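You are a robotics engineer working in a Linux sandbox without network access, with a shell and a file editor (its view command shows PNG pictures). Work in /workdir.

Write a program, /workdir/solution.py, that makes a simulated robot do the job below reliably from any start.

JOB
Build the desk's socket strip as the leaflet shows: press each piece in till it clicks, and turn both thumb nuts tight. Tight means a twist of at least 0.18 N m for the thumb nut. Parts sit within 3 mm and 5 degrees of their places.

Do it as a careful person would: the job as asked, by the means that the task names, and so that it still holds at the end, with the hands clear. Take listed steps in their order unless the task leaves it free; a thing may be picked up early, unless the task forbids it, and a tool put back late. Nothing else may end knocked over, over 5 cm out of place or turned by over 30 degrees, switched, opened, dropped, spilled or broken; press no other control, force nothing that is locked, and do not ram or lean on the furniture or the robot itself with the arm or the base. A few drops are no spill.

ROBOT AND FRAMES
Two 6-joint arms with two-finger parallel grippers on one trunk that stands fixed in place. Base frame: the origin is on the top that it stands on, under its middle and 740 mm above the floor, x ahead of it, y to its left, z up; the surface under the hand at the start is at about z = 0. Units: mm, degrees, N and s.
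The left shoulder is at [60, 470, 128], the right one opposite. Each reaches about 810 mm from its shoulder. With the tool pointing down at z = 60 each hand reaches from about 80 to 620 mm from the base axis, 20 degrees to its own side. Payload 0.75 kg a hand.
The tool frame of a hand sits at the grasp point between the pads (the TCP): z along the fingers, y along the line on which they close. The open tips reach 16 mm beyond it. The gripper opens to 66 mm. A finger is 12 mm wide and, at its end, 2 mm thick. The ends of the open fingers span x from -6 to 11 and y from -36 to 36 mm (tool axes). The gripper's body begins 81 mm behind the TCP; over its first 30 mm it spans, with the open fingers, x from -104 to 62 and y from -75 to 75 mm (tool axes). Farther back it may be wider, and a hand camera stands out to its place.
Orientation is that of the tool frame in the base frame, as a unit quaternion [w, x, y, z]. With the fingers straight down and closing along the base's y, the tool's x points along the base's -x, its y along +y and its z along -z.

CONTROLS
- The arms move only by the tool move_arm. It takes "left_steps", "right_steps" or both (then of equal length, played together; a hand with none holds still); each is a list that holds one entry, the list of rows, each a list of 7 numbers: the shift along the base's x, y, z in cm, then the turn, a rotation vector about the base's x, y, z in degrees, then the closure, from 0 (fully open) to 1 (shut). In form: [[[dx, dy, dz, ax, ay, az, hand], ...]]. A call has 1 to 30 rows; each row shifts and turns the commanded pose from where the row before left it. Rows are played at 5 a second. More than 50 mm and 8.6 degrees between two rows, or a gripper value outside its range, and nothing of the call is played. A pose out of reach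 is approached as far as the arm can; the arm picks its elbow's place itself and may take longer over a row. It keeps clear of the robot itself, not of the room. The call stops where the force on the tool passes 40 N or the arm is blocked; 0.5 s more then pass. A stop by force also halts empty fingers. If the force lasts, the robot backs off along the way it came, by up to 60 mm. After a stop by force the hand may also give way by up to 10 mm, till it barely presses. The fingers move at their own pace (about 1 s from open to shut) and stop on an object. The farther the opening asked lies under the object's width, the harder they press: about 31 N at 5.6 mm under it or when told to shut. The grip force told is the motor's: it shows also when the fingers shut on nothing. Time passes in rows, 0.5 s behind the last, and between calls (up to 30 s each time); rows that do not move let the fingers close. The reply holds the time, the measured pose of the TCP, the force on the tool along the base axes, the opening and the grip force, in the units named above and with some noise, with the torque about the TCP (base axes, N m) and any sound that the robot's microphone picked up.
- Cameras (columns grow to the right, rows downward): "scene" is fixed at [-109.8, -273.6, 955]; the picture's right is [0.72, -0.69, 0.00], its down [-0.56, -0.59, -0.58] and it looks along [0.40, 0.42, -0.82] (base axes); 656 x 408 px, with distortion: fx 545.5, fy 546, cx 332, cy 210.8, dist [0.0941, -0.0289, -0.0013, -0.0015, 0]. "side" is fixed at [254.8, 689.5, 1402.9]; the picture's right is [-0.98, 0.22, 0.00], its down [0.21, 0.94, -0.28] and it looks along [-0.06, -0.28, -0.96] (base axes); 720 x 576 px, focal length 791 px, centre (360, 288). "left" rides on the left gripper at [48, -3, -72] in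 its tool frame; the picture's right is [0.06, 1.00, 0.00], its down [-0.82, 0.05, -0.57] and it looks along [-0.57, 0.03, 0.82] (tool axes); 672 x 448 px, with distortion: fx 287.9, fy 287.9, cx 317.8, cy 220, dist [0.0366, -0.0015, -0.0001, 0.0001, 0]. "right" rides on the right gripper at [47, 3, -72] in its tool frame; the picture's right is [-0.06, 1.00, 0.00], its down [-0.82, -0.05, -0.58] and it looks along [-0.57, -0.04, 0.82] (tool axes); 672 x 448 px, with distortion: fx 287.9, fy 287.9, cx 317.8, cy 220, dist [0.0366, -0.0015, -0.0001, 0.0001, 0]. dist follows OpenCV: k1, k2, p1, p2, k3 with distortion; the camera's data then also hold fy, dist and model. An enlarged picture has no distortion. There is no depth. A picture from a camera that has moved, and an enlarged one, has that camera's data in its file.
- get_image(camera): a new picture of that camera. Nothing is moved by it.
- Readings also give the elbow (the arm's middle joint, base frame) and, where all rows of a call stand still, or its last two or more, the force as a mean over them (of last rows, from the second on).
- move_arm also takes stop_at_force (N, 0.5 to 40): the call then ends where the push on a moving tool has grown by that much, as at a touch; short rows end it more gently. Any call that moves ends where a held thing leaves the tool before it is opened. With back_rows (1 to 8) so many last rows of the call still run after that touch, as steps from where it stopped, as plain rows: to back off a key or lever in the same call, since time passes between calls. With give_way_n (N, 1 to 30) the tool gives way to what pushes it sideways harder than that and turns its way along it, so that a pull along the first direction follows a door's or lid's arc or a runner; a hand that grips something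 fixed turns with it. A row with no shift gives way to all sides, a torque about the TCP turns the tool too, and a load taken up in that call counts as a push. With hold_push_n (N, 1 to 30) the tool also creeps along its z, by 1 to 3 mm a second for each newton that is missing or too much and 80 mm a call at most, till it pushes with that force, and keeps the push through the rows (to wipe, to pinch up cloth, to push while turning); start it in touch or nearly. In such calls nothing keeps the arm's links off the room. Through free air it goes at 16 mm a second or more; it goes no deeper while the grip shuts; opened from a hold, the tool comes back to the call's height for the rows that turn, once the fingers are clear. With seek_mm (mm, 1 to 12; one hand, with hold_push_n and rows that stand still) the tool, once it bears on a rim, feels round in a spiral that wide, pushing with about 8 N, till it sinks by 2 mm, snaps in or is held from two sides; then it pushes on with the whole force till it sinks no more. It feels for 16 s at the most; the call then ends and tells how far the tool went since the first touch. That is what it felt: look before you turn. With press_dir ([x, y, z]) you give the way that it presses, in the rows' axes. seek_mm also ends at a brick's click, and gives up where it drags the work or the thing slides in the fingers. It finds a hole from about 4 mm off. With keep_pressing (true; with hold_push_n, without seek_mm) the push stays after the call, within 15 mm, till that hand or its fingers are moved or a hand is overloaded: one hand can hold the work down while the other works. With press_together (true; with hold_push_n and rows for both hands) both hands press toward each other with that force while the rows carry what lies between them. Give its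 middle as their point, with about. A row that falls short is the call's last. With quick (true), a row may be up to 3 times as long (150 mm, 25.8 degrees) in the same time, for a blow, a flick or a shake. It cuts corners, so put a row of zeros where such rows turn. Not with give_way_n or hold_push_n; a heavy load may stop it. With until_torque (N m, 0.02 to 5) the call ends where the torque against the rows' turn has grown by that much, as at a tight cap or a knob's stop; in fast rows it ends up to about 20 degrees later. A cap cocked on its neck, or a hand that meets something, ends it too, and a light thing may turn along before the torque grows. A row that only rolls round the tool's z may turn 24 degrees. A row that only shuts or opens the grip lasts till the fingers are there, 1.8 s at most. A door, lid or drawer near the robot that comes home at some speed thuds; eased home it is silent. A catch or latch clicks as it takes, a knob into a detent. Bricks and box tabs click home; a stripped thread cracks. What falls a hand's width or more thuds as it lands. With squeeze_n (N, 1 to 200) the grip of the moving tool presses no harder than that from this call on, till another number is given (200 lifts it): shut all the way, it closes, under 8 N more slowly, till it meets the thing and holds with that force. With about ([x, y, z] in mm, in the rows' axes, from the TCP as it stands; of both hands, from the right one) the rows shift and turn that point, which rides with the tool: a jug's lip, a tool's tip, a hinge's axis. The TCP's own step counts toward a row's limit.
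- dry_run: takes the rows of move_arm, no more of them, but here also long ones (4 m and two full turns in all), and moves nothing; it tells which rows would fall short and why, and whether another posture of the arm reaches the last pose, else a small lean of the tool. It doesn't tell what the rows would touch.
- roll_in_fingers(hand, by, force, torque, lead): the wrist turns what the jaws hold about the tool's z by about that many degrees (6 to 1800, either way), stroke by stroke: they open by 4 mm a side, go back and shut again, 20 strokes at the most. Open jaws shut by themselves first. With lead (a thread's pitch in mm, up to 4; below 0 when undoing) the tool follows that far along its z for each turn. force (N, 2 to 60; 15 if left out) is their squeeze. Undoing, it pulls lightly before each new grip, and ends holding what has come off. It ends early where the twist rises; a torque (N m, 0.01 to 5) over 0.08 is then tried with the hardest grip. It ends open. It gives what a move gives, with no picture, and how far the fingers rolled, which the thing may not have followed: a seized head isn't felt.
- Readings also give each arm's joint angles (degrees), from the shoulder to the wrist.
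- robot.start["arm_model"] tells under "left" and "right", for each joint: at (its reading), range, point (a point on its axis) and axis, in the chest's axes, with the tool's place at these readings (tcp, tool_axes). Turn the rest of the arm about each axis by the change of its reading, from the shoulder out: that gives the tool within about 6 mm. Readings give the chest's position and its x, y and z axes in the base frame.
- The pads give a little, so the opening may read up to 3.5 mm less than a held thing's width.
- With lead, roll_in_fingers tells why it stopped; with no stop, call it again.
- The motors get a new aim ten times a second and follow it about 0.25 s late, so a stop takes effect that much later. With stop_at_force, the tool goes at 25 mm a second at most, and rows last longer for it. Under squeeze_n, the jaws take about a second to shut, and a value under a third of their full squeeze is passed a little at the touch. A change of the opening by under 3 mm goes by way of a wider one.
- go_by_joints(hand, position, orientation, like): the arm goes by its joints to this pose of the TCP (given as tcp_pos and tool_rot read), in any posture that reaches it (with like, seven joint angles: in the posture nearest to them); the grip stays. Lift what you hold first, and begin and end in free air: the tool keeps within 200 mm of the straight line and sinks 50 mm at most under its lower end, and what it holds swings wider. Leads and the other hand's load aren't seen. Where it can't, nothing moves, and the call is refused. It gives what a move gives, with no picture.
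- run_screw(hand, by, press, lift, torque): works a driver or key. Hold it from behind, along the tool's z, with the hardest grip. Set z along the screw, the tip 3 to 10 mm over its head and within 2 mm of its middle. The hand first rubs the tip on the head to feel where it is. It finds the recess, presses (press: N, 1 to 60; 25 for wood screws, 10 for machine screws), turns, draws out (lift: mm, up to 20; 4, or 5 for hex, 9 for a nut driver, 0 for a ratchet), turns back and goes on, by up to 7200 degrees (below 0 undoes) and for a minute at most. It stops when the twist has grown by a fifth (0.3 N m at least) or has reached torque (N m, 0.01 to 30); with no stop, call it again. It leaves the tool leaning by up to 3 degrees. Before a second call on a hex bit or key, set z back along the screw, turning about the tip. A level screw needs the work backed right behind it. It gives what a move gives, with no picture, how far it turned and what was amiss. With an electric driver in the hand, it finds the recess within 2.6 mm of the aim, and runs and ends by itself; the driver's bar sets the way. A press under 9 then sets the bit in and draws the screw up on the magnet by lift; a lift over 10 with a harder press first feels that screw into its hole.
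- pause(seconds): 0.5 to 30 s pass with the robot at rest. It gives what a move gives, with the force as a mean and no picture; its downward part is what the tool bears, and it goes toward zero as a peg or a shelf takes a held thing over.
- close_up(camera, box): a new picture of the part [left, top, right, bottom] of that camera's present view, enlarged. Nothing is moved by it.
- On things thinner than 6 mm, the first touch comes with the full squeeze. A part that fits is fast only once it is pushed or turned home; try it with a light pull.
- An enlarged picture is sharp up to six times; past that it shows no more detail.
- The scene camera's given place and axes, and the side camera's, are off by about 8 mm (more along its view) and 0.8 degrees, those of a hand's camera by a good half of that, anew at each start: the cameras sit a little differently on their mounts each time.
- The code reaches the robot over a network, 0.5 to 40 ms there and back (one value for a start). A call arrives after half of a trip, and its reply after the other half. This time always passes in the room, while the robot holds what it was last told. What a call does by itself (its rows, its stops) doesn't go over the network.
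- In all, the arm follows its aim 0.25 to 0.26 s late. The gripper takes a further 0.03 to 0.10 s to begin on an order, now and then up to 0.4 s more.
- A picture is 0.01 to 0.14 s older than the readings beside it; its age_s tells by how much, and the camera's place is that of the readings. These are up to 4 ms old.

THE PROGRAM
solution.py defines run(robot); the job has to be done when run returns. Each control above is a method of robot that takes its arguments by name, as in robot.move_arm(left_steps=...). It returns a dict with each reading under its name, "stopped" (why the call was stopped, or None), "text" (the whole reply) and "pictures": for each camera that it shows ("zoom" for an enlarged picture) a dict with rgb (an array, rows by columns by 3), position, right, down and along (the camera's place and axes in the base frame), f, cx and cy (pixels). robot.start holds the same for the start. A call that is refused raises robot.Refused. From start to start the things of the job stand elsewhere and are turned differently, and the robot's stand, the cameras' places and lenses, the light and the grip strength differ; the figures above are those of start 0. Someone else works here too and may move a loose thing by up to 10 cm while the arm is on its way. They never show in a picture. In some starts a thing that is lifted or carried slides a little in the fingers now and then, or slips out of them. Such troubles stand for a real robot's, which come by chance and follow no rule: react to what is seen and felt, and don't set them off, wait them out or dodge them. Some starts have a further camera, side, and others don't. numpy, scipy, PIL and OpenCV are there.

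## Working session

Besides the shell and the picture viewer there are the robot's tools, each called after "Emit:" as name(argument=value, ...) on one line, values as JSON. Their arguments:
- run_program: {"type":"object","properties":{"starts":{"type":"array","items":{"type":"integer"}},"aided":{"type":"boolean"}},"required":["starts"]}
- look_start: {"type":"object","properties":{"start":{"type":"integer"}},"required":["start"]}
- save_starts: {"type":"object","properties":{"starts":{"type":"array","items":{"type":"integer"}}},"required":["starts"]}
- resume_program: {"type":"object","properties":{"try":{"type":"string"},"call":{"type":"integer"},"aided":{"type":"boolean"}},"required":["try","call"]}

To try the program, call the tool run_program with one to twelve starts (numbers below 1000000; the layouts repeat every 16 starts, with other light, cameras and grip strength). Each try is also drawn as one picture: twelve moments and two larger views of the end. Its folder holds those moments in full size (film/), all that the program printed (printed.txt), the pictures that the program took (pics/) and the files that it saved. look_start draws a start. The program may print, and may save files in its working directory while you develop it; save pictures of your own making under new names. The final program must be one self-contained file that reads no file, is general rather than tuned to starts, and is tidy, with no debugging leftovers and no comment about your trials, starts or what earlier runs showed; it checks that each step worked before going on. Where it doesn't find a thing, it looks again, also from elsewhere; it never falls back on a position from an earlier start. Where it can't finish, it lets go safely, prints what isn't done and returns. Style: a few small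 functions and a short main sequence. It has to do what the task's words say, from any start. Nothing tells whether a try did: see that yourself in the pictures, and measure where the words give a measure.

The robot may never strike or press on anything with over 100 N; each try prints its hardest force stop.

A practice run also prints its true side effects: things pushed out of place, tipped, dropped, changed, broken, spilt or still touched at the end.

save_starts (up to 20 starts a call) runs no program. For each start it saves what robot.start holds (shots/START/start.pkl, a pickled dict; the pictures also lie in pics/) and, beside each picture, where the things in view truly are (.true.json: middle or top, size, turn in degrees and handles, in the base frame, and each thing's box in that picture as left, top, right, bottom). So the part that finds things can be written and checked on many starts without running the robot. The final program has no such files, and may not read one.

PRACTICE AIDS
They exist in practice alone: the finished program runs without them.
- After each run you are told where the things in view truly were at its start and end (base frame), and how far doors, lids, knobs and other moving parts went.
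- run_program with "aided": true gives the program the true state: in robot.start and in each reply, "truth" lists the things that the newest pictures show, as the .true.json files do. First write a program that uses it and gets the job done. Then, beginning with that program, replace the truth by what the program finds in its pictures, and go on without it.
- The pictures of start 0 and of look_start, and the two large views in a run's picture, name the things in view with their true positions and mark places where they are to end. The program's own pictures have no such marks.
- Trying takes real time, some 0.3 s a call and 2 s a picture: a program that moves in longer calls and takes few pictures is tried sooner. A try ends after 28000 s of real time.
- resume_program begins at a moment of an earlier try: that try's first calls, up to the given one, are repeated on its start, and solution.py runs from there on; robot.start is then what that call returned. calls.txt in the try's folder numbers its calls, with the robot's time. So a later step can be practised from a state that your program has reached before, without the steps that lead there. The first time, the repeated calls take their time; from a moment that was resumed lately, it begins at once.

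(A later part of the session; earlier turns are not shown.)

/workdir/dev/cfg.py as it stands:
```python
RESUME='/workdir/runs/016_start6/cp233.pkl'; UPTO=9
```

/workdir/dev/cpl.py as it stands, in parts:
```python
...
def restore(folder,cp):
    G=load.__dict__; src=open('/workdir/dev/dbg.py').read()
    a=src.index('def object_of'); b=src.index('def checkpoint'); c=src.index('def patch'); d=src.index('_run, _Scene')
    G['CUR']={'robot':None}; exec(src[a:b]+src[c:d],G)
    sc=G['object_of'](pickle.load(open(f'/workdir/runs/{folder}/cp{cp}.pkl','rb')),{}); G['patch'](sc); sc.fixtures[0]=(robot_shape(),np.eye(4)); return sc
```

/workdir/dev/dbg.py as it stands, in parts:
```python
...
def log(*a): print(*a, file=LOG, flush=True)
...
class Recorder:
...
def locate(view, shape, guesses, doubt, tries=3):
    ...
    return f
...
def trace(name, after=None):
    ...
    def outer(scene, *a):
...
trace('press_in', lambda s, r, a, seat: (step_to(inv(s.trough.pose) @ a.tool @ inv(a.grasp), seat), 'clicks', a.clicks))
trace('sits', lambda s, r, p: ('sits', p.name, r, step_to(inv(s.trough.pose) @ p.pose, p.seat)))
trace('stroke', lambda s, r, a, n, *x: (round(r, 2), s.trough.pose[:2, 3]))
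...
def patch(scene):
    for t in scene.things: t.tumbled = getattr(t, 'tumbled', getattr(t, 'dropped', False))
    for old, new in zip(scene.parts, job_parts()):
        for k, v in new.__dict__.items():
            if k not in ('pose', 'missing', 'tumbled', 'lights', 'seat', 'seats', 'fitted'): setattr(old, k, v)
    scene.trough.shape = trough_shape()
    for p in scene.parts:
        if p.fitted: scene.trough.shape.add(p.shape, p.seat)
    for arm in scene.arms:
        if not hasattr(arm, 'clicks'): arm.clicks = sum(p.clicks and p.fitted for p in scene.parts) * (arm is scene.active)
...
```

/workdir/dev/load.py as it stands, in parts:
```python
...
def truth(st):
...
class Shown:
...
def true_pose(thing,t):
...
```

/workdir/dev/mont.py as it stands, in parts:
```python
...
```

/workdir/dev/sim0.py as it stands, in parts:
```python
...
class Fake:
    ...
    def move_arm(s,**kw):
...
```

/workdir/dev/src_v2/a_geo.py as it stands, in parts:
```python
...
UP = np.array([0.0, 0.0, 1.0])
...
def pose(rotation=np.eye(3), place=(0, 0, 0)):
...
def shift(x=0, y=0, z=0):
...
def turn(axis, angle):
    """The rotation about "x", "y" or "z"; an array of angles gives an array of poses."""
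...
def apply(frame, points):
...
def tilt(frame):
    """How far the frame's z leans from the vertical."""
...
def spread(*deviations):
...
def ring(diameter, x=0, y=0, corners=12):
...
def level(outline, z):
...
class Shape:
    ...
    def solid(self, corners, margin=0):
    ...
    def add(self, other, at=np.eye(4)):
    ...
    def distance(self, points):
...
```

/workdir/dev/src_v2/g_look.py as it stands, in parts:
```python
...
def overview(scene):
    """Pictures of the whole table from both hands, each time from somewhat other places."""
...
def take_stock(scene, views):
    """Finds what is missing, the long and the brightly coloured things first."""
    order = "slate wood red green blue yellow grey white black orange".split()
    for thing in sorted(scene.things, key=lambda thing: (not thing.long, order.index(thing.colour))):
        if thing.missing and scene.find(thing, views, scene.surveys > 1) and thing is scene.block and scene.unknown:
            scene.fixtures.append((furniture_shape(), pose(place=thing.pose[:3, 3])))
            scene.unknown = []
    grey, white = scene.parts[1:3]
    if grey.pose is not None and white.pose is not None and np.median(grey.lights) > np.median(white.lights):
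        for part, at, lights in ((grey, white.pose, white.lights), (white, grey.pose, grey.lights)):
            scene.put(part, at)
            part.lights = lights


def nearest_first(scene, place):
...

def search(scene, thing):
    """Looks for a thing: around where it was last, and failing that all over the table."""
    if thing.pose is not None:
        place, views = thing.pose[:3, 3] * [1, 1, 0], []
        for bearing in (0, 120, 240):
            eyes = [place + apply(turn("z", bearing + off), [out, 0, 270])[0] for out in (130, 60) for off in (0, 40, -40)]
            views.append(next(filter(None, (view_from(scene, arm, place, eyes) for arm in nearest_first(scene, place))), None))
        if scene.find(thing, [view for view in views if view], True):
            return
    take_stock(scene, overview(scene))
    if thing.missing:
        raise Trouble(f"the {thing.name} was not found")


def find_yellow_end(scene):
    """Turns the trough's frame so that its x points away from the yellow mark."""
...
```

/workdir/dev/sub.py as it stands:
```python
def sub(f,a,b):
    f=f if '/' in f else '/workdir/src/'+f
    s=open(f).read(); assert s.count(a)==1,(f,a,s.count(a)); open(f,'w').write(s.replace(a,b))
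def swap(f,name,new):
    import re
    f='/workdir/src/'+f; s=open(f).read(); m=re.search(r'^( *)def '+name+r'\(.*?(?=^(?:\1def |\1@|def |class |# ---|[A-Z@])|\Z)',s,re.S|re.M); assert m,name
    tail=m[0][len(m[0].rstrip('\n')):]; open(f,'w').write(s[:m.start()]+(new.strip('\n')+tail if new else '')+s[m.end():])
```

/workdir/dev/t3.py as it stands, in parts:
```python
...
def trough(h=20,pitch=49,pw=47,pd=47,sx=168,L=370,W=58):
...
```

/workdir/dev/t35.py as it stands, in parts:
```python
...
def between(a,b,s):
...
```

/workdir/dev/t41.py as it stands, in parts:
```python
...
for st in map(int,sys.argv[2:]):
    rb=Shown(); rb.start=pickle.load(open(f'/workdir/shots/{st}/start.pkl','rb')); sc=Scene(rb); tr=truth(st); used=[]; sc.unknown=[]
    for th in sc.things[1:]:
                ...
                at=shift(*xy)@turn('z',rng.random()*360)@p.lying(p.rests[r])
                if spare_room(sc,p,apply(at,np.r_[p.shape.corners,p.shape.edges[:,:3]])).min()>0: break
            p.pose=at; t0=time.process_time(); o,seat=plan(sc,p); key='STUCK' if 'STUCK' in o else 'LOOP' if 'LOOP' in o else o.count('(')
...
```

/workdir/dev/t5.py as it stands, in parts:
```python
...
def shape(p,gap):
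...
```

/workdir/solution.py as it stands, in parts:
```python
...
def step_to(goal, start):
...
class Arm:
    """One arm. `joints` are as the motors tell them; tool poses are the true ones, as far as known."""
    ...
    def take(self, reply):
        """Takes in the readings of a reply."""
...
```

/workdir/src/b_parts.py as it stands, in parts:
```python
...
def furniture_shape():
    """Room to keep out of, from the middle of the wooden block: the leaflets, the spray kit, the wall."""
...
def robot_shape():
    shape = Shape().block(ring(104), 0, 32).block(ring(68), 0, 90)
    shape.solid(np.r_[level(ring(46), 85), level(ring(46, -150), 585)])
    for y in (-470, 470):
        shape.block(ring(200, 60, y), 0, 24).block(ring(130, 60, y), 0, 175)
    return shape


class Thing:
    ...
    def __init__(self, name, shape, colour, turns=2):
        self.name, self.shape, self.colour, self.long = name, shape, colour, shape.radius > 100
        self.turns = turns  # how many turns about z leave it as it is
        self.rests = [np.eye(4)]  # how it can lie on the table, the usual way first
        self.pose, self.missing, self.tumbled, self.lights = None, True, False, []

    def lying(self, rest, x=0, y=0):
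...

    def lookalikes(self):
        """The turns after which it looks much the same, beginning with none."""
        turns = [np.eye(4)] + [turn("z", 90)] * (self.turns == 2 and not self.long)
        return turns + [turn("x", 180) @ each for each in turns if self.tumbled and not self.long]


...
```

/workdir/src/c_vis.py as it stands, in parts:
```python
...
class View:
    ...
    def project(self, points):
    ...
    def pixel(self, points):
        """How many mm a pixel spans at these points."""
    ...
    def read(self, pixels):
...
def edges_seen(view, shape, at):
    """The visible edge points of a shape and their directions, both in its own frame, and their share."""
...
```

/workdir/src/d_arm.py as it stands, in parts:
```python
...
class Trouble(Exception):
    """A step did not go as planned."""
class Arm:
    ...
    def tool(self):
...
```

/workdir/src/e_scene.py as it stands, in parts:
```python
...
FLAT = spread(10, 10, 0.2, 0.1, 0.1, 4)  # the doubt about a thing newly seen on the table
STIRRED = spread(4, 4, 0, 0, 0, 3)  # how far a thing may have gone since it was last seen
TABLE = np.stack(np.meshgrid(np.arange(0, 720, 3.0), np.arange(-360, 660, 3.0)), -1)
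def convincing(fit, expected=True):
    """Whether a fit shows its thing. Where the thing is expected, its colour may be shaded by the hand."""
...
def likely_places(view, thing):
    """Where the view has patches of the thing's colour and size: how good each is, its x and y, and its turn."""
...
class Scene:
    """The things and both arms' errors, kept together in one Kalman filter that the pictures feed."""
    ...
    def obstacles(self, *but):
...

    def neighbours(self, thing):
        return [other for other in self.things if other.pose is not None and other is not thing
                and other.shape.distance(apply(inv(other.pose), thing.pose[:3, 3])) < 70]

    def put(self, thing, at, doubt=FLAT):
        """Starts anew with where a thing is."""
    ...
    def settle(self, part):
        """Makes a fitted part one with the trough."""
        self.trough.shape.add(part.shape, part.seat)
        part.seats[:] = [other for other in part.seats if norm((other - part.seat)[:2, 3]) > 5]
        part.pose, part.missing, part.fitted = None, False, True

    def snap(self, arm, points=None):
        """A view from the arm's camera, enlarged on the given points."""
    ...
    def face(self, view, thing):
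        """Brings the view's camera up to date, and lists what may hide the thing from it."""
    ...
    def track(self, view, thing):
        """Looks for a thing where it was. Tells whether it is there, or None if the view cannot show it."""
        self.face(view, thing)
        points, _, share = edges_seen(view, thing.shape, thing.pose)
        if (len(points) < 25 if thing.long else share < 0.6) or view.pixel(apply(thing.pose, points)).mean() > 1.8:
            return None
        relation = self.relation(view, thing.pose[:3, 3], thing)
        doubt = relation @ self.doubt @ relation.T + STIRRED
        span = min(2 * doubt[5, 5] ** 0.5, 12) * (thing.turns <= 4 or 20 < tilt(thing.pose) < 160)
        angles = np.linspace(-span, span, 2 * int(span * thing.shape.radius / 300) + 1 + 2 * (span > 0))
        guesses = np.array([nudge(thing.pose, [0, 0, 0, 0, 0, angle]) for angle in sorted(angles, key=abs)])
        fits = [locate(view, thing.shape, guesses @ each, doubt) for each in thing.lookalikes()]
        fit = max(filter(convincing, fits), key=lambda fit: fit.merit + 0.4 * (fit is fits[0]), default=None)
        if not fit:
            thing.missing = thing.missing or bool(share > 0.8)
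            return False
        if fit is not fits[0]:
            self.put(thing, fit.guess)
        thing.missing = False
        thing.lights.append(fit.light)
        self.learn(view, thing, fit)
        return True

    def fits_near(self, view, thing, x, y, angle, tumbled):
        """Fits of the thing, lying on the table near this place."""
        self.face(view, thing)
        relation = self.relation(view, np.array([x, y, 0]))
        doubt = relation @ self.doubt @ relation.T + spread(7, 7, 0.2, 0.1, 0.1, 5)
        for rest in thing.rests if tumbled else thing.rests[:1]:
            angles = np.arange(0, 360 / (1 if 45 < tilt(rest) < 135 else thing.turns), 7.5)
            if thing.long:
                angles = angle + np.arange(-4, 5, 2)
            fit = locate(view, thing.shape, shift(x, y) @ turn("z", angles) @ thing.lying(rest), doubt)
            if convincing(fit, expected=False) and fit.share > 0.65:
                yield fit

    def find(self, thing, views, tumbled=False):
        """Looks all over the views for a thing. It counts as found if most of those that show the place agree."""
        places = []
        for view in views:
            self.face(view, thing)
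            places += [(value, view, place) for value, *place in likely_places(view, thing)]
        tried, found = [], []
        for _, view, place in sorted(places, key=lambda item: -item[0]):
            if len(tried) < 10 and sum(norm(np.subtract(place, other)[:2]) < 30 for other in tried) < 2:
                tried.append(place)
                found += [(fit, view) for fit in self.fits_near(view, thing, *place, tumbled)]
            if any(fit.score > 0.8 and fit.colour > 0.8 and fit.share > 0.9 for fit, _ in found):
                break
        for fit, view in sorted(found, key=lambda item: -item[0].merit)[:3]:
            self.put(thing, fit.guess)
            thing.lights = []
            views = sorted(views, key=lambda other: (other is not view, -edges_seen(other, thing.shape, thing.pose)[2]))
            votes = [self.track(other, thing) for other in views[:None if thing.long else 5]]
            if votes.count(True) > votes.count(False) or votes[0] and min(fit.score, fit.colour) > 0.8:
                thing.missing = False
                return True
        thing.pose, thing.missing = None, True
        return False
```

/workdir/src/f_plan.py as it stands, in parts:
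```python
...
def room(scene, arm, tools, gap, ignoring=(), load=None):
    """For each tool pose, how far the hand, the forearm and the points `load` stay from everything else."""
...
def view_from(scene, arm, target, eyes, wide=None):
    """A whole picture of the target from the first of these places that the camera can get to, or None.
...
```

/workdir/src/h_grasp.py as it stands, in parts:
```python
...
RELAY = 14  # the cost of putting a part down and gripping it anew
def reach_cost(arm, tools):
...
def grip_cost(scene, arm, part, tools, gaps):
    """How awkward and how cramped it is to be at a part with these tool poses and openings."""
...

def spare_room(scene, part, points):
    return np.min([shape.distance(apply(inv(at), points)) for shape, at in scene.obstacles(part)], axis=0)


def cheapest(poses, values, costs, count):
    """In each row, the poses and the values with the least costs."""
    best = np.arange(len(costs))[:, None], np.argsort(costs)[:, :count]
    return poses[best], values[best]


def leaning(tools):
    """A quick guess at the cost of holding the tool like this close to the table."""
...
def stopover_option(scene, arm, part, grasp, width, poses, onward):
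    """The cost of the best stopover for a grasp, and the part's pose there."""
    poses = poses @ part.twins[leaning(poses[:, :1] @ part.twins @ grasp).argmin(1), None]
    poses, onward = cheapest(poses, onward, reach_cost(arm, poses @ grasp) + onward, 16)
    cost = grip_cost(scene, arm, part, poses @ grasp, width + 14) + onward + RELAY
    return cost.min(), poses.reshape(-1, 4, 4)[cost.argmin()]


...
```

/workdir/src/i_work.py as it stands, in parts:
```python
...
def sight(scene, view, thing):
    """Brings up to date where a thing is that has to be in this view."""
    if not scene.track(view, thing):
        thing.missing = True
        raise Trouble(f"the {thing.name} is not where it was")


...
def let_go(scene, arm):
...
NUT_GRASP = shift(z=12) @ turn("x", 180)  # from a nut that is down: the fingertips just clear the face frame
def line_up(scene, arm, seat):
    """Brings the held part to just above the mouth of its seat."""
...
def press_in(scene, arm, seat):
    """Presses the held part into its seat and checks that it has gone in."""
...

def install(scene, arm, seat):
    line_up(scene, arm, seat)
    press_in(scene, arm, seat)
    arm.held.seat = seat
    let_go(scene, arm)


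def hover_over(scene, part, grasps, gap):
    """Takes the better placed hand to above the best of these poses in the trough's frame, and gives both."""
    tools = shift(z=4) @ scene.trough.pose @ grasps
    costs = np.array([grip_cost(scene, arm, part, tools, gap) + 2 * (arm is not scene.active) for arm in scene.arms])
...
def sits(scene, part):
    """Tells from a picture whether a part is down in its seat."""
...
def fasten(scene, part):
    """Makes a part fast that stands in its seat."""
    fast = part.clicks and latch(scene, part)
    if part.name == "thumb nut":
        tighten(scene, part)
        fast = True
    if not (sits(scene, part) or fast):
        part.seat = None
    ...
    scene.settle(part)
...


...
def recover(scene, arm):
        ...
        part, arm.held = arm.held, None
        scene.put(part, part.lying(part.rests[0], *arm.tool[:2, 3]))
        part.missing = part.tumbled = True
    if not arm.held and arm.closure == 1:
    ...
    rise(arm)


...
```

```bash
cd /workdir/dev; python3 - <<'E'
from sub import *
s=open('/workdir/src/e_scene.py').read()
a=s.index("    def fits_near(")
s=s[:a]+'''    def fits_near(self, view, thing, x, y, angle):
        """Fits of the thing, lying on the table near this place."""
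        self.face(view, thing)
        relation = self.relation(view, np.array([x, y, 0]))
        doubt = relation @ self.doubt @ relation.T + spread(7, 7, 0.2, 0.1, 0.1, 5)
        for rest in thing.rests if thing.tumbled else thing.rests[:1]:
            angles = np.arange(0, 360 / (1 if 45 < tilt(rest) < 135 else thing.turns), 7.5)
            if thing.long:
                angles = angle + np.arange(-4, 5, 2)
            yield locate(view, thing.shape, shift(x, y) @ turn("z", angles) @ thing.lying(rest), doubt)

    def sightings(self, thing, views):
        """Fits of a thing all over the views: flat on the table, and if it fell, askew or on top of other things.

        Each comes with its view, and with the pose and the doubt to go on from.
        """
        places, tried = [], []
        for view in views:
            self.face(view, thing)
            places += [(value, view, place) for value, *place in likely_places(view, thing)]
        for _, view, place in sorted(places, key=lambda item: -item[0]):
            if len(tried) < 10 and sum(norm(np.subtract(place[:2], other)) < 30 for other in tried) < 2:
                tried.append(place[:2])
                yield from ((fit, view, fit.guess, FLAT) for fit in self.fits_near(view, thing, *place) if fit)
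        if thing.tumbled and thing.pose is not None:
            along = [] if thing.long else apply(self.trough.pose, between([-210, 0, 0], [210, 0, 0], 60))[:, :2]
            for x, y in sorted([thing.pose[:2, 3], *tried[:3], *along], key=lambda xy: norm(xy - thing.pose[:2, 3]))[:7]:
                spot = self.perch(thing, x, y)
                view = min(views, key=lambda view: norm(view.project(spot) - view.centre) + 200 * view.pixel(spot[None])[0])
                self.face(view, thing)
                fit = locate(view, thing.shape, pose(place=spot) @ thing.any_way(), spread(25, 25, 12, 8, 8, 8), 8)
                if fit:
                    fit.merit -= 0.5
                    yield fit, view, fit.pose, LOOSE

    def confirm(self, thing, at, doubt, views):
        """Puts a thing at a pose. Gives how many more views show it there than not."""
        self.put(thing, at, doubt)
        thing.lights = []
        votes = [self.track(view, thing) for view in views[:None if thing.long else 5]]
        thing.missing = False
        return votes.count(True) - votes.count(False) if self.spare_room(thing, thing.pose[None, :3, 3]) > -2 else -1

    def find(self, thing, views):
        """Looks for a thing in the views: where it was, and failing that everywhere."""
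        last, found = thing.pose, []
        if last is not None and not thing.tumbled:
            if self.confirm(thing, last, FLAT, views) > 1:
                return True
        for fit, *details in () if thing is self.trough and self.oriented else self.sightings(thing, views):
            if convincing(fit, expected=False) and fit.share > 0.65:
                found.append((fit, *details))
                if min(fit.score, fit.colour) > 0.8 and fit.share > 0.9 and not thing.tumbled:
                    break
        for fit, view, at, doubt in sorted(found, key=lambda item: -item[0].merit)[:4]:
            views = sorted(views, key=lambda other: (other is not view, -edges_seen(other, thing.shape, at)[2]))
            if self.confirm(thing, at, doubt, views) > (-1 if min(fit.score, fit.colour) > 0.8 and doubt is FLAT else 0):
                return True
        thing.pose, thing.missing = last, True
        return False
'''
open('/workdir/src/e_scene.py','w').write(s)
sub('e_scene.py','''STIRRED = ''','''LOOSE = spread(6, 6, 8, 5, 5, 5)  # and about one that may lie askew
STIRRED = ''')
sub('e_scene.py','''            self.put(thing, fit.guess)
        thing.missing = False
''','''            self.put(thing, fit.guess, LOOSE if thing.tumbled else FLAT)
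        thing.missing = False
''')
sub('e_scene.py','''    def neighbours(''','''    def spare_room(self, thing, points):
        return np.min([shape.distance(apply(inv(at), points)) for shape, at in self.obstacles(thing)], axis=0)

    def perch(self, thing, x, y):
        """About where the middle of a thing is that fell at this place."""
        column = np.array([x, y, 0]) + np.outer(range(0, 100, 4), UP)
        return column[(np.minimum(self.spare_room(thing, column), column[:, 2]) > min(thing.shape.radius / 2, 18)).argmax()]

    def neighbours(''')
sub('e_scene.py','''        self.trough.shape.add(part.shape, part.seat)
''','''        self.trough.shape.add(part.shape, part.seat)
''')
sub('b_parts.py','''    def lookalikes(self):''','''    def any_way(self):
        """Turns that cover the ways in which it may have landed. A long thing keeps its heading, roughly."""
        if self.long:
            return np.array([pose(self.pose[:3, :3]) @ turn("z", yaw) @ turn("y", pitch) @ turn("x", roll)
                             for yaw in np.arange(-20, 21, 2.5) for pitch in (0, -4, 4, -8, 8) for roll in (0, -20, 20)])
        return np.array([turn("z", bearing) @ turn("y", lean) @ turn("z", spin) for lean in range(0, 181, 18)
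                         for bearing in np.linspace(0, 360, int(20 * np.sin(np.radians(lean))) + 1, endpoint=False)
                         for spin in range(0, 360 // self.turns, 18 if self.turns <= 4 else 30)])

    def lookalikes(self):''')
s=open('/workdir/src/h_grasp.py').read()
s=s.replace('''def spare_room(scene, part, points):
    return np.min([shape.distance(apply(inv(at), points)) for shape, at in scene.obstacles(part)], axis=0)


''','').replace('spare_room(scene, part,','scene.spare_room(part,')
open('/workdir/src/h_grasp.py','w').write(s)
sub('g_look.py','scene.find(thing, views, scene.surveys > 1)','scene.find(thing, views)')
sub('g_look.py','''    if grey.pose is not None and white.pose is not None and np.median''','''    if not (grey.missing or white.missing or grey.fitted) and np.median''')
swap('g_look.py','search','''def search(scene, thing):
    """Looks for a thing: around where it was last, and failing that all over the table."""
    if thing.pose is not None:
        place, views = thing.pose[:3, 3] * [1, 1, 0], []
        for bearing in np.array([0, 120, 240]) + 50 * thing.searches:
            eyes = [place + apply(turn("z", bearing + off), [out, 0, 270])[0] for out in (130, 60) for off in (0, 40, -40)]
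            views.append(next(filter(None, (view_from(scene, arm, place, eyes) for arm in nearest_first(scene, place))), None))
        thing.searches += 1
        if any(views) and scene.find(thing, [view for view in views if view]):
            return
    take_stock(scene, overview(scene))
    if thing.missing:
        thing.tumbled = thing in scene.parts
        raise Trouble(f"the {thing.name} was not found")
''')
sub('b_parts.py','self.pose, self.missing, self.tumbled, self.lights = None, True, False, []','self.pose, self.missing, self.tumbled, self.lights, self.searches = None, True, False, [], 0')
sub('i_work.py','''        scene.put(part, part.lying(part.rests[0], *arm.tool[:2, 3]))
''','''        at = arm.tool @ inv(arm.grasp)
        scene.put(part, pose(at[:3, :3], scene.perch(part, *at[:2, 3])))
''')
sub('b_parts.py','shape.solid(np.r_[level(ring(46), 85), level(ring(46, -150), 585)])','shape.solid(np.r_[level(ring(46), 85), level(ring(46, -150), 585)], 6)')
sub('/workdir/dev/dbg.py',"    for t in scene.things: t.tumbled","    for t in scene.things: t.searches = getattr(t, 'searches', 0); t.tumbled")
sub('/workdir/dev/dbg.py',"'lights', 'seat',","'lights', 'searches', 'seat',")
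E
sed -i 's/spare_room(sc,p,/sc.spare_room(p,/g' t41.py; (python3 t17.py 0 2 3 4 5 6 7 > /tmp/o0 & python3 t17.py 8 9 10 11 12 13 14 > /tmp/o1; wait); cat /tmp/o0 /tmp/o1; cat t14.py
```

```text
0 35s blam:L10>10c3 grem:L0>0c2 whim:L0>0c2 redm:L10>10c2 grem:L20>20c4 blum:L0>0c2 facf:L0>0c2 thun:R20>20(120,120,0)L0>0c2 thun:L10>10(120,120,0)L0>0c3 yeli:L0>0c1 yeli:L0>0c2 orac:L10>10c2 whic:R0>0(150,-30,90)L50>40c5 blac:L50>40c8
2 27s blam:L0>0c3 grem:L0>0c2 whim:L10>10c3 redm:L20>20c4 grem:L0>0c2 blum:L0>0c2 facf:L0>0c2 thun:L0>0c2 thun:R0>0(150,-90,0)L0>0c3 yeli:L0>0c1 yeli:L10>10c2 orac:L0>0c2 whic:L0>0(150,90,90)L50>40c5 blac:R30>30(120,150,90)L40>50c11
3 27s blam:L0>0c2 grem:L20>20c4 whim:L10>10c2 redm:L0>0c2 grem:L10>10c2 blum:L0>0c2 facf:L0>0c2 thun:L0>0c2 thun:R10>10(360,30,0)L0>0c3 yeli:L0>0c1 yeli:R10>10c2 orac:L0>0c2 whic:R0>0(120,-120,90)L40>50c8 blac:R0>0(120,-150,90)L40>50c10
4 35s blam:L10>10c3 grem:L0>0c2 whim:L0>0c2 redm:L0>0c2 grem:L20>20c4 blum:L0>0c2 facf:L0>0c2 thun:L0>0c2 thun:R0>0(120,60,0)L0>0c4 yeli:L0>0c1 yeli:L0>0c1 orac:R0>0(120,60,0)L0>0c2 whic:R10>10(120,-180,90)L40>50c8 blac:L0>0(420,510,90)L40>50c10
5 10s blam:L10>10c4 grem:L10>10c3 whim:L0>0c2 redm:L0>0c2 grem:L20>20c4 blum:L0>0c2 facf:L0>0c2 thun:R0>0c2 thun:STUCK yeli:R20>20c4 yeli:R20>20c6 orac:L0>0c2 whic:L40>50c8 blac:R40>50c10
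6 21s blam:L0>0c2 grem:L0>0c2 whim:L0>0c2 redm:L0>0c2 grem:L10>10c3 blum:L0>0c2 facf:L0>0c2 thun:R0>0c2 thun:R0>0(180,30,0)L0>0c3 yeli:R0>0c2 yeli:R0>0c2 orac:L20>20c3 whic:L0>0(420,510,90)L50>40c5 blac:L40>50c10
7 7s blam:L0>0c2 grem:L10>10c3 whim:L0>0c2 redm:L20>20c4 grem:L0>0c2 blum:L0>0c2 facf:L0>0c2 thun:L0>0c2 thun:L0>0c3 yeli:R20>20c5 yeli:L10>10c2 orac:L0>0c2 whic:L0>0(150,90,90)L50>40c5 blac:L40>50c11
8 23s blam:L0>0c2 grem:L10>10c2 whim:L10>10c3 redm:L10>10c3 grem:L0>0c2 blum:L0>0c2 facf:L0>0c2 thun:R0>0c2 thun:L0>0c3 yeli:L0>0c2 yeli:L10>10c2 orac:R10>10(150,60,0)L0>0c1 whic:R0>0(150,-60,90)L50>40c5 blac:L40>50c10
9 34s blam:L0>0c2 grem:L0>0c2 whim:L0>0c2 redm:L10>10c3 grem:L0>0c2 blum:L10>10c3 facf:L0>0c2 thun:L0>0c2 thun:R10>10(150,-90,0)R0>0c2 yeli:R10>10c2 yeli:R20>20c3 orac:R0>0(150,-30,0)L0>0c1 whic:R0>0(150,-60,90)L40>50c8 blac:R40>50c11
10 62s blam:L0>0c2 grem:L0>0c2 whim:L0>0c2 redm:L0>0c2 grem:L0>0c2 blum:L20>20c4 facf:L0>0c2 thun:R0>0c2 thun:R10>10(360,60,0)L0>0c3 yeli:R20>20(360,60,0)L0>0c1 yeli:R20>20(360,60,0)L0>0c2 orac:R10>10c2 whic:R20>20(120,-120,90)R40>50c8 blac:R10>10(120,-120,90)R40>50c10
11 1s blam:L0>0c2 grem:L0>0c2 whim:L0>0c2 redm:L20>20c4 grem:L0>0c2 blum:L0>0c2 facf:L0>0c2 thun:R0>0c3 thun:L0>0c3 yeli:R10>10c2 yeli:R10>10c3 orac:L20>20c3 whic:L50>40c5 blac:L30>60c14
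12 44s blam:L0>0c3 grem:L0>0c3 whim:L0>0c2 redm:L10>10c2 grem:L0>0c2 blum:L0>0c2 facf:L0>0c2 thun:L0>0c2 thun:R0>0(150,-30,0)L0>0c4 yeli:R10>10(150,60,0)L0>0c1 yeli:R10>10(150,60,0)L0>0c2 orac:L0>0c2 whic:R30>30(180,0,90)L50>40c5 blac:R10>10(180,0,90)L50>40c8
13 23s blam:L0>0c3 grem:L0>0c2 whim:L0>0c2 redm:L0>0c2 grem:L0>0c2 blum:L0>0c2 facf:L0>0c2 thun:R0>0c2 thun:L20>20(420,510,0)L0>0c5 yeli:L0>0c1 yeli:R20>20c3 orac:L0>0c2 whic:R10>10(120,-210,90)L50>40c5 blac:R40>50c11
14 50s blam:L0>0c2 grem:L0>0c2 whim:L0>0c2 redm:L10>10c2 grem:L0>0c2 blum:L0>0c2 facf:L0>0c2 thun:R0>0c3 thun:R20>20(210,120,0)L0>0c3 yeli:R20>20(210,120,0)L0>0c1 yeli:R20>20(210,120,0)L0>0c1 orac:R40>40(180,180,0)L0>0c1 whic:L50>40c5 blac:R0>0(180,-90,90)L40>50c10
from load import *
for folder in sys.argv[1:]:
    if 'start' not in folder: folder='009_start'+folder
    sc,V=survey_views(folder); tr=truth(int(folder.split('start')[1])%16); t0=time.process_time()
    take_stock(sc,V)
    print(folder,f'{time.process_time()-t0:.0f}s',sc.block.pose is not None and sc.block.pose[:2,3].round(),' '.join(f"{t.name.split()[0][:3]}{t.name.split()[-1][:1]}:"+('MISSING' if versus(t,tr) is None else f'{norm(versus(t,tr)[:3]):.0f}'+(f'/{versus(t,tr)[3]:.0f}' if abs((versus(t,tr)[3]+45)%90-45)>3 else '')) for t in sc.things[1:]),flush=True)
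```

```bash
cd /workdir/dev; cat > t42.py <<'E'
from load import *
st=5
rb=Shown(); rb.start=pickle.load(open(f'/workdir/shots/{st}/start.pkl','rb')); sc=Scene(rb); tr=truth(st); used=[]; sc.unknown=[]
for th in sc.things[1:]:
    t=[t for t in tr if th.name in t['name'] and t not in used][0]; used.append(t); sc.put(th,true_pose(th,t))
B=(362,-138); sc.put(sc.block,shift(*B,12)); sc.fixtures.append((furniture_shape(),shift(*B,12)))
for p in sc.parts[:7]: p.pose=None; sc.trough.shape.add(p.shape,p.seats[0])
print(sc.trough.pose)
for p in sc.parts[7:9]:
    print(p.pose[:3,3], sc.spare_room(p,p.pose[None,:3,3]))
    for arm in sc.arms:
        tools=p.pose@p.grasps; r=reach_cost(arm,tools); ok=np.isfinite(r)
        print(arm.side,'reach',ok.sum(),'grip',np.isfinite(grip_cost(sc,arm,p,tools,p.widths+14)).sum(), ok.any() and room(sc,arm,tools[ok],40,[p]).max())
        for seat in p.seats:
            tools=sc.trough.pose@seat@p.twins@NUT_GRASP; r=reach_cost(arm,tools); print('   seat',tools[0,:3,3],r.round(),room(sc,arm,tools,40,[p]).round())
E
python3 t42.py
```

```text
[[ -0.09  -1.     0.   209.  ]
 [  1.    -0.09   0.    21.  ]
 [  0.     0.     1.    14.  ]
 [  0.     0.     0.     1.  ]]
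[ 173. -204.    8.] [36.51]
left reach 12 grip 4 2.1486760188783744
   seat [ 223.64 -146.36   60.  ] [inf inf inf inf inf inf inf inf inf inf inf inf] [4. 4. 2. 2. 4. 4. 4. 4. 4. 2. 2. 4.]
   seat [194.36 188.36  60.  ] [ 0.  0.  0.  0.  0.  0.  2. inf  1.  0.  0.  0.] [4. 4. 4. 2. 2. 4. 4. 4. 2. 2. 4. 4.]
right reach 98 grip 75 4.0
   seat [ 223.64 -146.36   60.  ] [ 1.  0.  0.  0.  0.  0.  0.  0.  0.  0.  1. inf] [4. 4. 2. 2. 4. 4. 4. 4. 4. 2. 2. 4.]
   seat [194.36 188.36  60.  ] [inf inf inf inf inf inf inf inf inf inf inf inf] [4. 4. 4. 2. 2. 4. 4. 4. 2. 2. 4. 4.]
[ 301. -197.    8.] [39.]
left reach 5 grip 0 -0.6196187591552735
   seat [ 223.64 -146.36   60.  ] [inf inf inf inf inf inf inf inf inf inf inf inf] [4. 4. 2. 2. 4. 4. 4. 4. 4. 2. 2. 4.]
   seat [194.36 188.36  60.  ] [ 0.  0.  0.  0.  0.  0.  2. inf  1.  0.  0.  0.] [4. 4. 4. 2. 2. 4. 4. 4. 2. 2. 4. 4.]
right reach 107 grip 71 4.0
   seat [ 223.64 -146.36   60.  ] [ 1.  0.  0.  0.  0.  0.  0.  0.  0.  0.  1. inf] [4. 4. 2. 2. 4. 4. 4. 4. 4. 2. 2. 4.]
   seat [194.36 188.36  60.  ] [inf inf inf inf inf inf inf inf inf inf inf inf] [4. 4. 4. 2. 2. 4. 4. 4. 2. 2. 4. 4.]
```

```bash
cd /workdir/dev; python3 - <<'E'
from sub import *
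sub('h_grasp.py','''def cheapest(poses, values, costs, count):
    """In each row, the poses and the values with the least costs."""
    best = np.arange(len(costs))[:, None], np.argsort(costs)[:, :count]
    return poses[best], values[best]


''','')
sub('h_grasp.py','''    onward += 12 * np.exp((30 - scene.spare_room(part, poses[0, :, :3, 3])) / 25) + 4 * (abs(poses - poses[0])[..., 2, 2] > 0.5)
    return cheapest(poses, onward, onward, 200)
''','''    cramped = 12 * np.exp((30 - scene.spare_room(part, poses[0, :, :3, 3])) / 25)
    return poses, onward + cramped + 4 * (abs(poses - poses[0])[..., 2, 2] > 0.5)
''')
sub('h_grasp.py','''    poses, onward = cheapest(poses, onward, reach_cost(arm, poses @ grasp) + onward, 16)
    cost = grip_cost(scene, arm, part, poses @ grasp, width + 14) + onward + RELAY
    return cost.min(), poses.reshape(-1, 4, 4)[cost.argmin()]
''','''    best = np.arange(len(poses))[:, None], np.argsort(reach_cost(arm, poses @ grasp) + onward)[:, :16]
    cost = grip_cost(scene, arm, part, poses[best] @ grasp, width + 14) + onward[best] + RELAY
    return cost.min(), poses[best].reshape(-1, 4, 4)[cost.argmin()]
''')
E
(python3 t17.py 5 10 > /tmp/o0 & python3 t14.py 0 5 8 13 > /tmp/o1; wait); cat /tmp/o0 /tmp/o1
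```

```text
5 20s blam:L10>10c4 grem:L10>10c3 whim:L0>0c2 redm:L0>0c2 grem:L20>20c4 blum:L0>0c2 facf:L0>0c2 thun:R0>0c2 thun:R0>0(120,-30,0)L0>0c3 yeli:R20>20c4 yeli:R20>20c6 orac:L0>0c2 whic:L40>50c8 blac:R40>50c10
10 68s blam:L0>0c2 grem:L0>0c2 whim:L0>0c2 redm:L0>0c2 grem:L0>0c2 blum:L20>20c4 facf:L0>0c2 thun:R0>0c2 thun:R0>0(120,-60,0)L0>0c3 yeli:R10>10(120,-60,0)L0>0c1 yeli:R0>0(120,-60,0)L0>0c2 orac:R10>10c2 whic:R20>20(120,-120,90)R40>50c8 blac:R10>10(120,-120,90)R40>50c10
009_start0 49s [358. -41.] trot:3 blam:16 grem:12 whim:16 redm:17 grem:17 blum:15 facf:9/-4 thun:5 thun:7 yeli:2/-8 yeli:6 orac:8 whic:5 blac:9
009_start5 41s [ 362. -137.] trot:2 blam:10 grem:8 whim:9 redm:9 grem:6 blum:12 facf:4 thun:7 thun:7 yeli:4 yeli:10/-6 orac:10 whic:7 blac:MISSING
009_start8 56s [ 369. -151.] trot:15 blam:12 grem:9 whim:17 redm:14 grem:16 blum:16 facf:15 thun:12 thun:19 yeli:10 yeli:21/7 orac:29 whic:164/-40 blac:21
009_start13 44s [ 365. -143.] trot:9 blam:13 grem:16 whim:9 redm:13 grem:14 blum:15 facf:11 thun:9 thun:9 yeli:10 yeli:15/-4 orac:9 whic:19 blac:18
```

```bash
cd /workdir; grep -E -A1 "^ (press_in|stroke|sits|line_up)" runs/020_start6/log.txt | grep -E "^ [a-z]|->" | cut -c1-150 | head -40; grep -E "^   ->" runs/020_start6/log.txt | cut -c1-150 | head -40; cat dev/lg.sh dev/cl.sh dev/fm.sh
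```

```text
 line_up #243 t=389.9 right
 press_in #259 t=405.3 right
 stroke #268 t=421.5 right thumb nut [301.8 -39.2  54.1] yaw 58 tilt 2
 stroke #278 t=438.9 right thumb nut [301.  -39.3  48.6] yaw 58 tilt 0
 stroke #288 t=456.7 right thumb nut [298.8 -41.   48.6] yaw 57 tilt 0
 stroke #298 t=475.9 right thumb nut [294.8 -42.   48.6] yaw 57 tilt 0
 stroke #310 t=496.4 right thumb nut [295.4 -42.1  48.6] yaw 57 tilt 0
 stroke #330 t=517.4 right thumb nut [295.9 -41.8  48.6] yaw 57 tilt 0
 stroke #339 t=532.9 right thumb nut [295.5 -41.6  48.7] yaw 57 tilt 0
 stroke #359 t=554.2 right thumb nut [295.1 -41.5  48.7] yaw 57 tilt 0
 stroke #369 t=569.6 right thumb nut [295.  -41.5  48.7] yaw 57 tilt 0
 stroke #378 t=587.4 right thumb nut [294.5 -41.5  48.7] yaw 56 tilt 0
 stroke #387 t=604.1 right thumb nut [293.4 -41.6  48.7] yaw 56 tilt 0
 stroke #397 t=622.5 right thumb nut [293.9 -42.   48.7] yaw 56 tilt 0
 stroke #407 t=641.7 right thumb nut [293.4 -42.2  48.7] yaw 56 tilt 0
 stroke #427 t=668.5 right thumb nut [290.7 -46.   48.7] yaw 56 tilt 0
 stroke #437 t=679.8 right thumb nut [290.5 -46.   48.7] yaw 55 tilt 0
 stroke #447 t=691.4 right thumb nut [290.7 -46.1  48.7] yaw 56 tilt 0
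 stroke #458 t=703.8 right thumb nut [290.6 -46.1  48.7] yaw 56 tilt 0
 sits #498 t=738.4 thumb nut [290.4 -46.3  48.7] yaw 56 tilt 0
 line_up #525 t=787.5 left
 press_in #535 t=797.8 left
 stroke #544 t=811.0 left thumb nut [315.1 287.9  51.6] yaw 116 tilt 2
 stroke #554 t=827.9 left thumb nut [314.7 289.1  48.2] yaw 116 tilt 0
 stroke #564 t=846.7 left thumb nut [314.6 289.   48.2] yaw 116 tilt 0
 stroke #574 t=864.2 left thumb nut [314.3 289.   48.2] yaw 116 tilt 0
 stroke #583 t=882.0 left thumb nut [314.  289.1  48.2] yaw 116 tilt 0
 stroke #592 t=899.2 left thumb nut [314.  289.1  48.2] yaw 116 tilt 0
 stroke #604 t=918.0 left thumb nut [313.4 289.1  48.2] yaw 116 tilt 0
 stroke #613 t=934.6 left thumb nut [312.5 289.2  48.2] yaw 116 tilt 0
 stroke #623 t=949.8 left thumb nut [312.6 289.2  48.2] yaw 116 tilt 0
 stroke #636 t=964.7 left thumb nut [312.3 289.2  48.3] yaw 116 tilt 0
 stroke #647 t=979.3 left thumb nut [312.1 289.2  48.3] yaw 116 tilt 0
 sits #688 t=1015.6 thumb nut [312.2 289.3  48.3] yaw 116 tilt 0
   -> [('right', 'width', np.float64(26.0), 'gap', 24.4, 'lean', 1)]
   -> (array([ 0.3,  0. , 11.3,  0.1,  0.1,  0. ]), 'lean', 1)
   -> (array([-0.1,  0.5,  5.5, -1.6,  1. , -0.1]), 'clicks', 0)
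   -> (290, False, 'trough [307.  128.5  14.3] yaw -92 tilt 0')
   -> (290, False, 'trough [306.3 126.8  14.3] yaw -93 tilt 0')
   -> (290, True, 'trough [304.6 125.6  14.3] yaw -93 tilt 0')
   -> (50, False, 'trough [304.8 125.6  14.3] yaw -93 tilt 0')
   -> (290, True, 'trough [304.9 125.9  14.3] yaw -93 tilt 0')
   -> (50, False, 'trough [304.9 126.1  14.3] yaw -93 tilt 0')
   -> (290, True, 'trough [305.  126.2  14.3] yaw -93 tilt 0')
   -> (50, False, 'trough [305.1 126.2  14.3] yaw -93 tilt 0')
   -> (290, False, 'trough [305.2 126.1  14.3] yaw -94 tilt 0')
   -> (290, False, 'trough [305.1 125.9  14.3] yaw -94 tilt 0')
   -> (290, False, 'trough [305.2 125.5  14.3] yaw -94 tilt 0')
   -> (290, True, 'trough [305.  125.3  14.3] yaw -94 tilt 0')
   -> (50, False, 'trough [303.1 121.5  14.3] yaw -94 tilt 0')
   -> (290, True, 'trough [303.8 121.4  14.3] yaw -95 tilt 0')
   -> (50, True, 'trough [303.6 121.3  14.4] yaw -94 tilt 0')
   -> (50, True, 'trough [303.5 121.3  14.4] yaw -94 tilt 0')
   -> (50, False, 'trough [303.4 121.1  14.4] yaw -94 tilt 0')
   -> ('sits', 'thumb nut', np.True_, array([-0.3,  0.6,  0.4,  0.6,  0.7, -0. ]))
   -> [('right', 'width', np.float64(26.0), 'gap', 23.9, 'lean', 1)]
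   -> [('left', 'width', np.float64(26.0), 'gap', 24.1, 'lean', 0)]
   -> (array([ 0.3, -0.3, 10.4,  0. ,  0.1, -0.1]), 'lean', 3)
   -> (array([ 1.1,  0.4,  3.4,  1.3, -2. , -0.2]), 'clicks', 6)
   -> (290, False, 'trough [301.6 121.6  14.4] yaw -94 tilt 0')
   -> (290, False, 'trough [301.4 121.5  14.4] yaw -94 tilt 0')
   -> (290, False, 'trough [301.4 121.5  14.4] yaw -94 tilt 0')
   -> (290, False, 'trough [301.3 121.6  14.4] yaw -94 tilt 0')
   -> (290, False, 'trough [301.1 121.5  14.4] yaw -94 tilt 0')
   -> (290, False, 'trough [300.9 121.6  14.4] yaw -94 tilt 0')
   -> (290, False, 'trough [300.7 121.6  14.4] yaw -94 tilt 0')
   -> (290, True, 'trough [300.6 121.5  14.4] yaw -94 tilt 0')
   -> (50, True, 'trough [300.3 121.6  14.4] yaw -94 tilt 0')
   -> (50, True, 'trough [300.1 121.6  14.4] yaw -94 tilt 0')
   -> (50, False, 'trough [300.2 121.7  14.4] yaw -94 tilt 0')
   -> ('sits', 'thumb nut', np.True_, array([ 0.3, -0.6, -0.7,  0.2, -0.7,  0.1]))
#!/bin/sh
# usage: lg.sh folder from to   (call numbers)
awk -v a=$2 -v b=$3 '/^== cp/{n=substr($2,3)+0} n>=a&&n<=b' /workdir/runs/$1/log.txt | sed 's/np.float64//; s/\.jpg//; s/  */ /g; s/\[ /[/g; s/ module//; s/yellow network //; s/the commanded pose is now the measured one//' | cut -c1-${4:-170}
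#!/bin/sh
sed "s/np.float64//; s/\.jpg//; s/  */ /g; s/\[ /[/g; s/ module//; s/yellow network //; s/mean force/F/; s/finger_gap/gap/; s/stopped in row//; s/array//; s/'hold_push_n'/N/; s/, 'seek_mm'/ seek/; s/orange //; s/ carrier//; s/; the commanded.*//; s/\.0\b//g; s/\. / /g" | cut -c1-${1:-130}
#!/bin/sh
# usage: fm.sh folder cols width names...   (overlay names without .jpg, or film moments)
cd /workdir; R=runs/$1; c=$2; w=$3; shift 3; L=""; for n in "$@"; do L="$L $(ls $R/$n*.jpg $R/film/$n* 2>/dev/null | head -1)"; done; rm -f v/a.png; python3 dev/mont.py v/a.png $c $w 1.0 $L
```

```bash
cd /workdir/dev; python3 - <<'E'
from sub import *
sub('e_scene.py','''        last, found = thing.pose, []
        if last is not None and not thing.tumbled:
            if self.confirm(thing, last, FLAT, views) > 1:
                return True
        for fit, *details in () if thing is self.trough and self.oriented else self.sightings(thing, views):
            if convincing(fit, expected=False) and fit.share > 0.65:
''','''        last, found = thing.pose, []
        if thing is self.trough and self.oriented:
            thing.missing = self.confirm(thing, last, FLAT, views) < 0
            return not thing.missing
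        for fit, *details in self.sightings(thing, views):
            ruled_out = sum(norm(fit.pose[:3, 3] - place) < 20 for place in thing.refuted) > 1
            if convincing(fit, expected=False) and fit.share > 0.65 and not ruled_out:
''')
sub('e_scene.py','"""Looks for a thing in the views: where it was, and failing that everywhere."""','"""Looks all over the views for a thing. It counts as found if most of those that show the place agree."""')
sub('b_parts.py','self.pose, self.missing, self.tumbled, self.lights, self.searches = None, True, False, [], 0','''self.pose, self.missing, self.tumbled, self.lights = None, True, False, []
        self.refuted = []  # places where a close look did not show it''')
sub('g_look.py','+ 50 * thing.searches:','+ 50 * (scene.surveys + len(thing.refuted)):')
sub('g_look.py','        thing.searches += 1\n','')
sub('g_look.py','thing.tumbled = thing in scene.parts','thing.tumbled, thing.refuted = thing in scene.parts, []')
sub('i_work.py','''        thing.missing = True
        raise Trouble(f"the {thing.name} is not where it was")''','''        thing.missing, thing.refuted = True, thing.refuted + [thing.pose[:3, 3]]
        raise Trouble(f"the {thing.name} is not where it was")''')
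swap('i_work.py','sits','''def height_in_seat(scene, part):
    """Measures in a picture how far a part stands up from its seat; infinite if it is not there."""
    view = scene.snap(scene.active)
    scene.track(view, scene.trough)
    scene.face(view, part)
    guesses = [scene.trough.pose @ shift(z=height) @ part.seat for height in range(0, part.entry, 4)]
    fit = locate(view, part.shape, guesses, spread(0.5, 0.5, 3, 1, 1, 1))
    if not convincing(fit):
        part.missing = part.tumbled = True
        return np.inf
    scene.put(part, fit.pose, spread(2, 2, 2, 2, 2, 2))
    return step_to(fit.pose, guesses[0])[2]
''')
sub('i_work.py','if not (sits(scene, part) or fast):','if height_in_seat(scene, part) > 2.5 and not fast:')
swap('i_work.py','install','''def install(scene, arm, seat):
    part = arm.held
    line_up(scene, arm, seat)
    press_in(scene, arm, seat)
    part.seat = seat
    let_go(scene, arm)
    if part.name == "thumb nut" and height_in_seat(scene, part) > part.entry:
        part.seat = None
        raise Trouble("the thumb nut is not on its stud")
''')
sub('/workdir/dev/dbg.py',"t.searches = getattr(t, 'searches', 0)","t.refuted = getattr(t, 'refuted', [])")
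sub('/workdir/dev/dbg.py',"'searches'","'refuted'")
sub('/workdir/dev/dbg.py',"trace('sits', lambda s, r, p: ('sits', p.name, r,","trace('height_in_seat', lambda s, r, p: ('sits', p.name, round(r, 1),")
E
cat > drop.py <<'E'

# ---- development only: lets go of parts on the way, to practise finding them again
RNG = np.random.default_rng(); DROPPED = set()
_send, _travel = Arm.send, travel
def travel(scene, arm, goal):
    CUR['drop'] = arm.held is not None and arm.held not in DROPPED and DROPS(scene.parts.index(arm.held))
    if arm.held: DROPPED.add(arm.held)
    try: _travel(scene, arm, goal)
    finally: CUR['drop'] = False
def send(self, steps, **options):
    if not CUR.get('drop') or len(steps) < 4: return _send(self, steps, **options)
    CUR['drop'] = False
    k = int(len(steps) * RNG.uniform(0.2, 0.8)); opened = float(np.clip(1 - (self.width + 15) / 66, 0, 1))
    rows = [[*(s[:3] / 10).tolist(), *s[3:].tolist(), 1.0 if i < k else opened] for i, s in enumerate(steps[:k + 3])]
    self.take(self.robot.move_arm(**{self.side + '_steps': [rows]})); log('DROP', self.held.name, self.tool[:3, 3])
    _send(self, [np.r_[0, 0, 20, 0, 0, 0]] * 0 + [np.zeros(6)] * 3)
    if self.gap > self.width - 6: log('still held')
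    raise Trouble('let go for practice')
Arm.send = send
E
echo "RESUME=None; UPTO=None" > cfg.py; sh build.sh dev/dbg.py dev/cfg.py; python3 -m pyflakes /workdir/solution.py 2>/dev/null | head; python3 t14.py 3
```

```text
1662 solution.py
009_start3 49s [311. -81.] trot:5 blam:8 grem:8 whim:7 redm:7 grem:10 blum:7 facf:6 thun:4 thun:7 yeli:7/-6 yeli:8/3 orac:5 whic:10 blac:8
```

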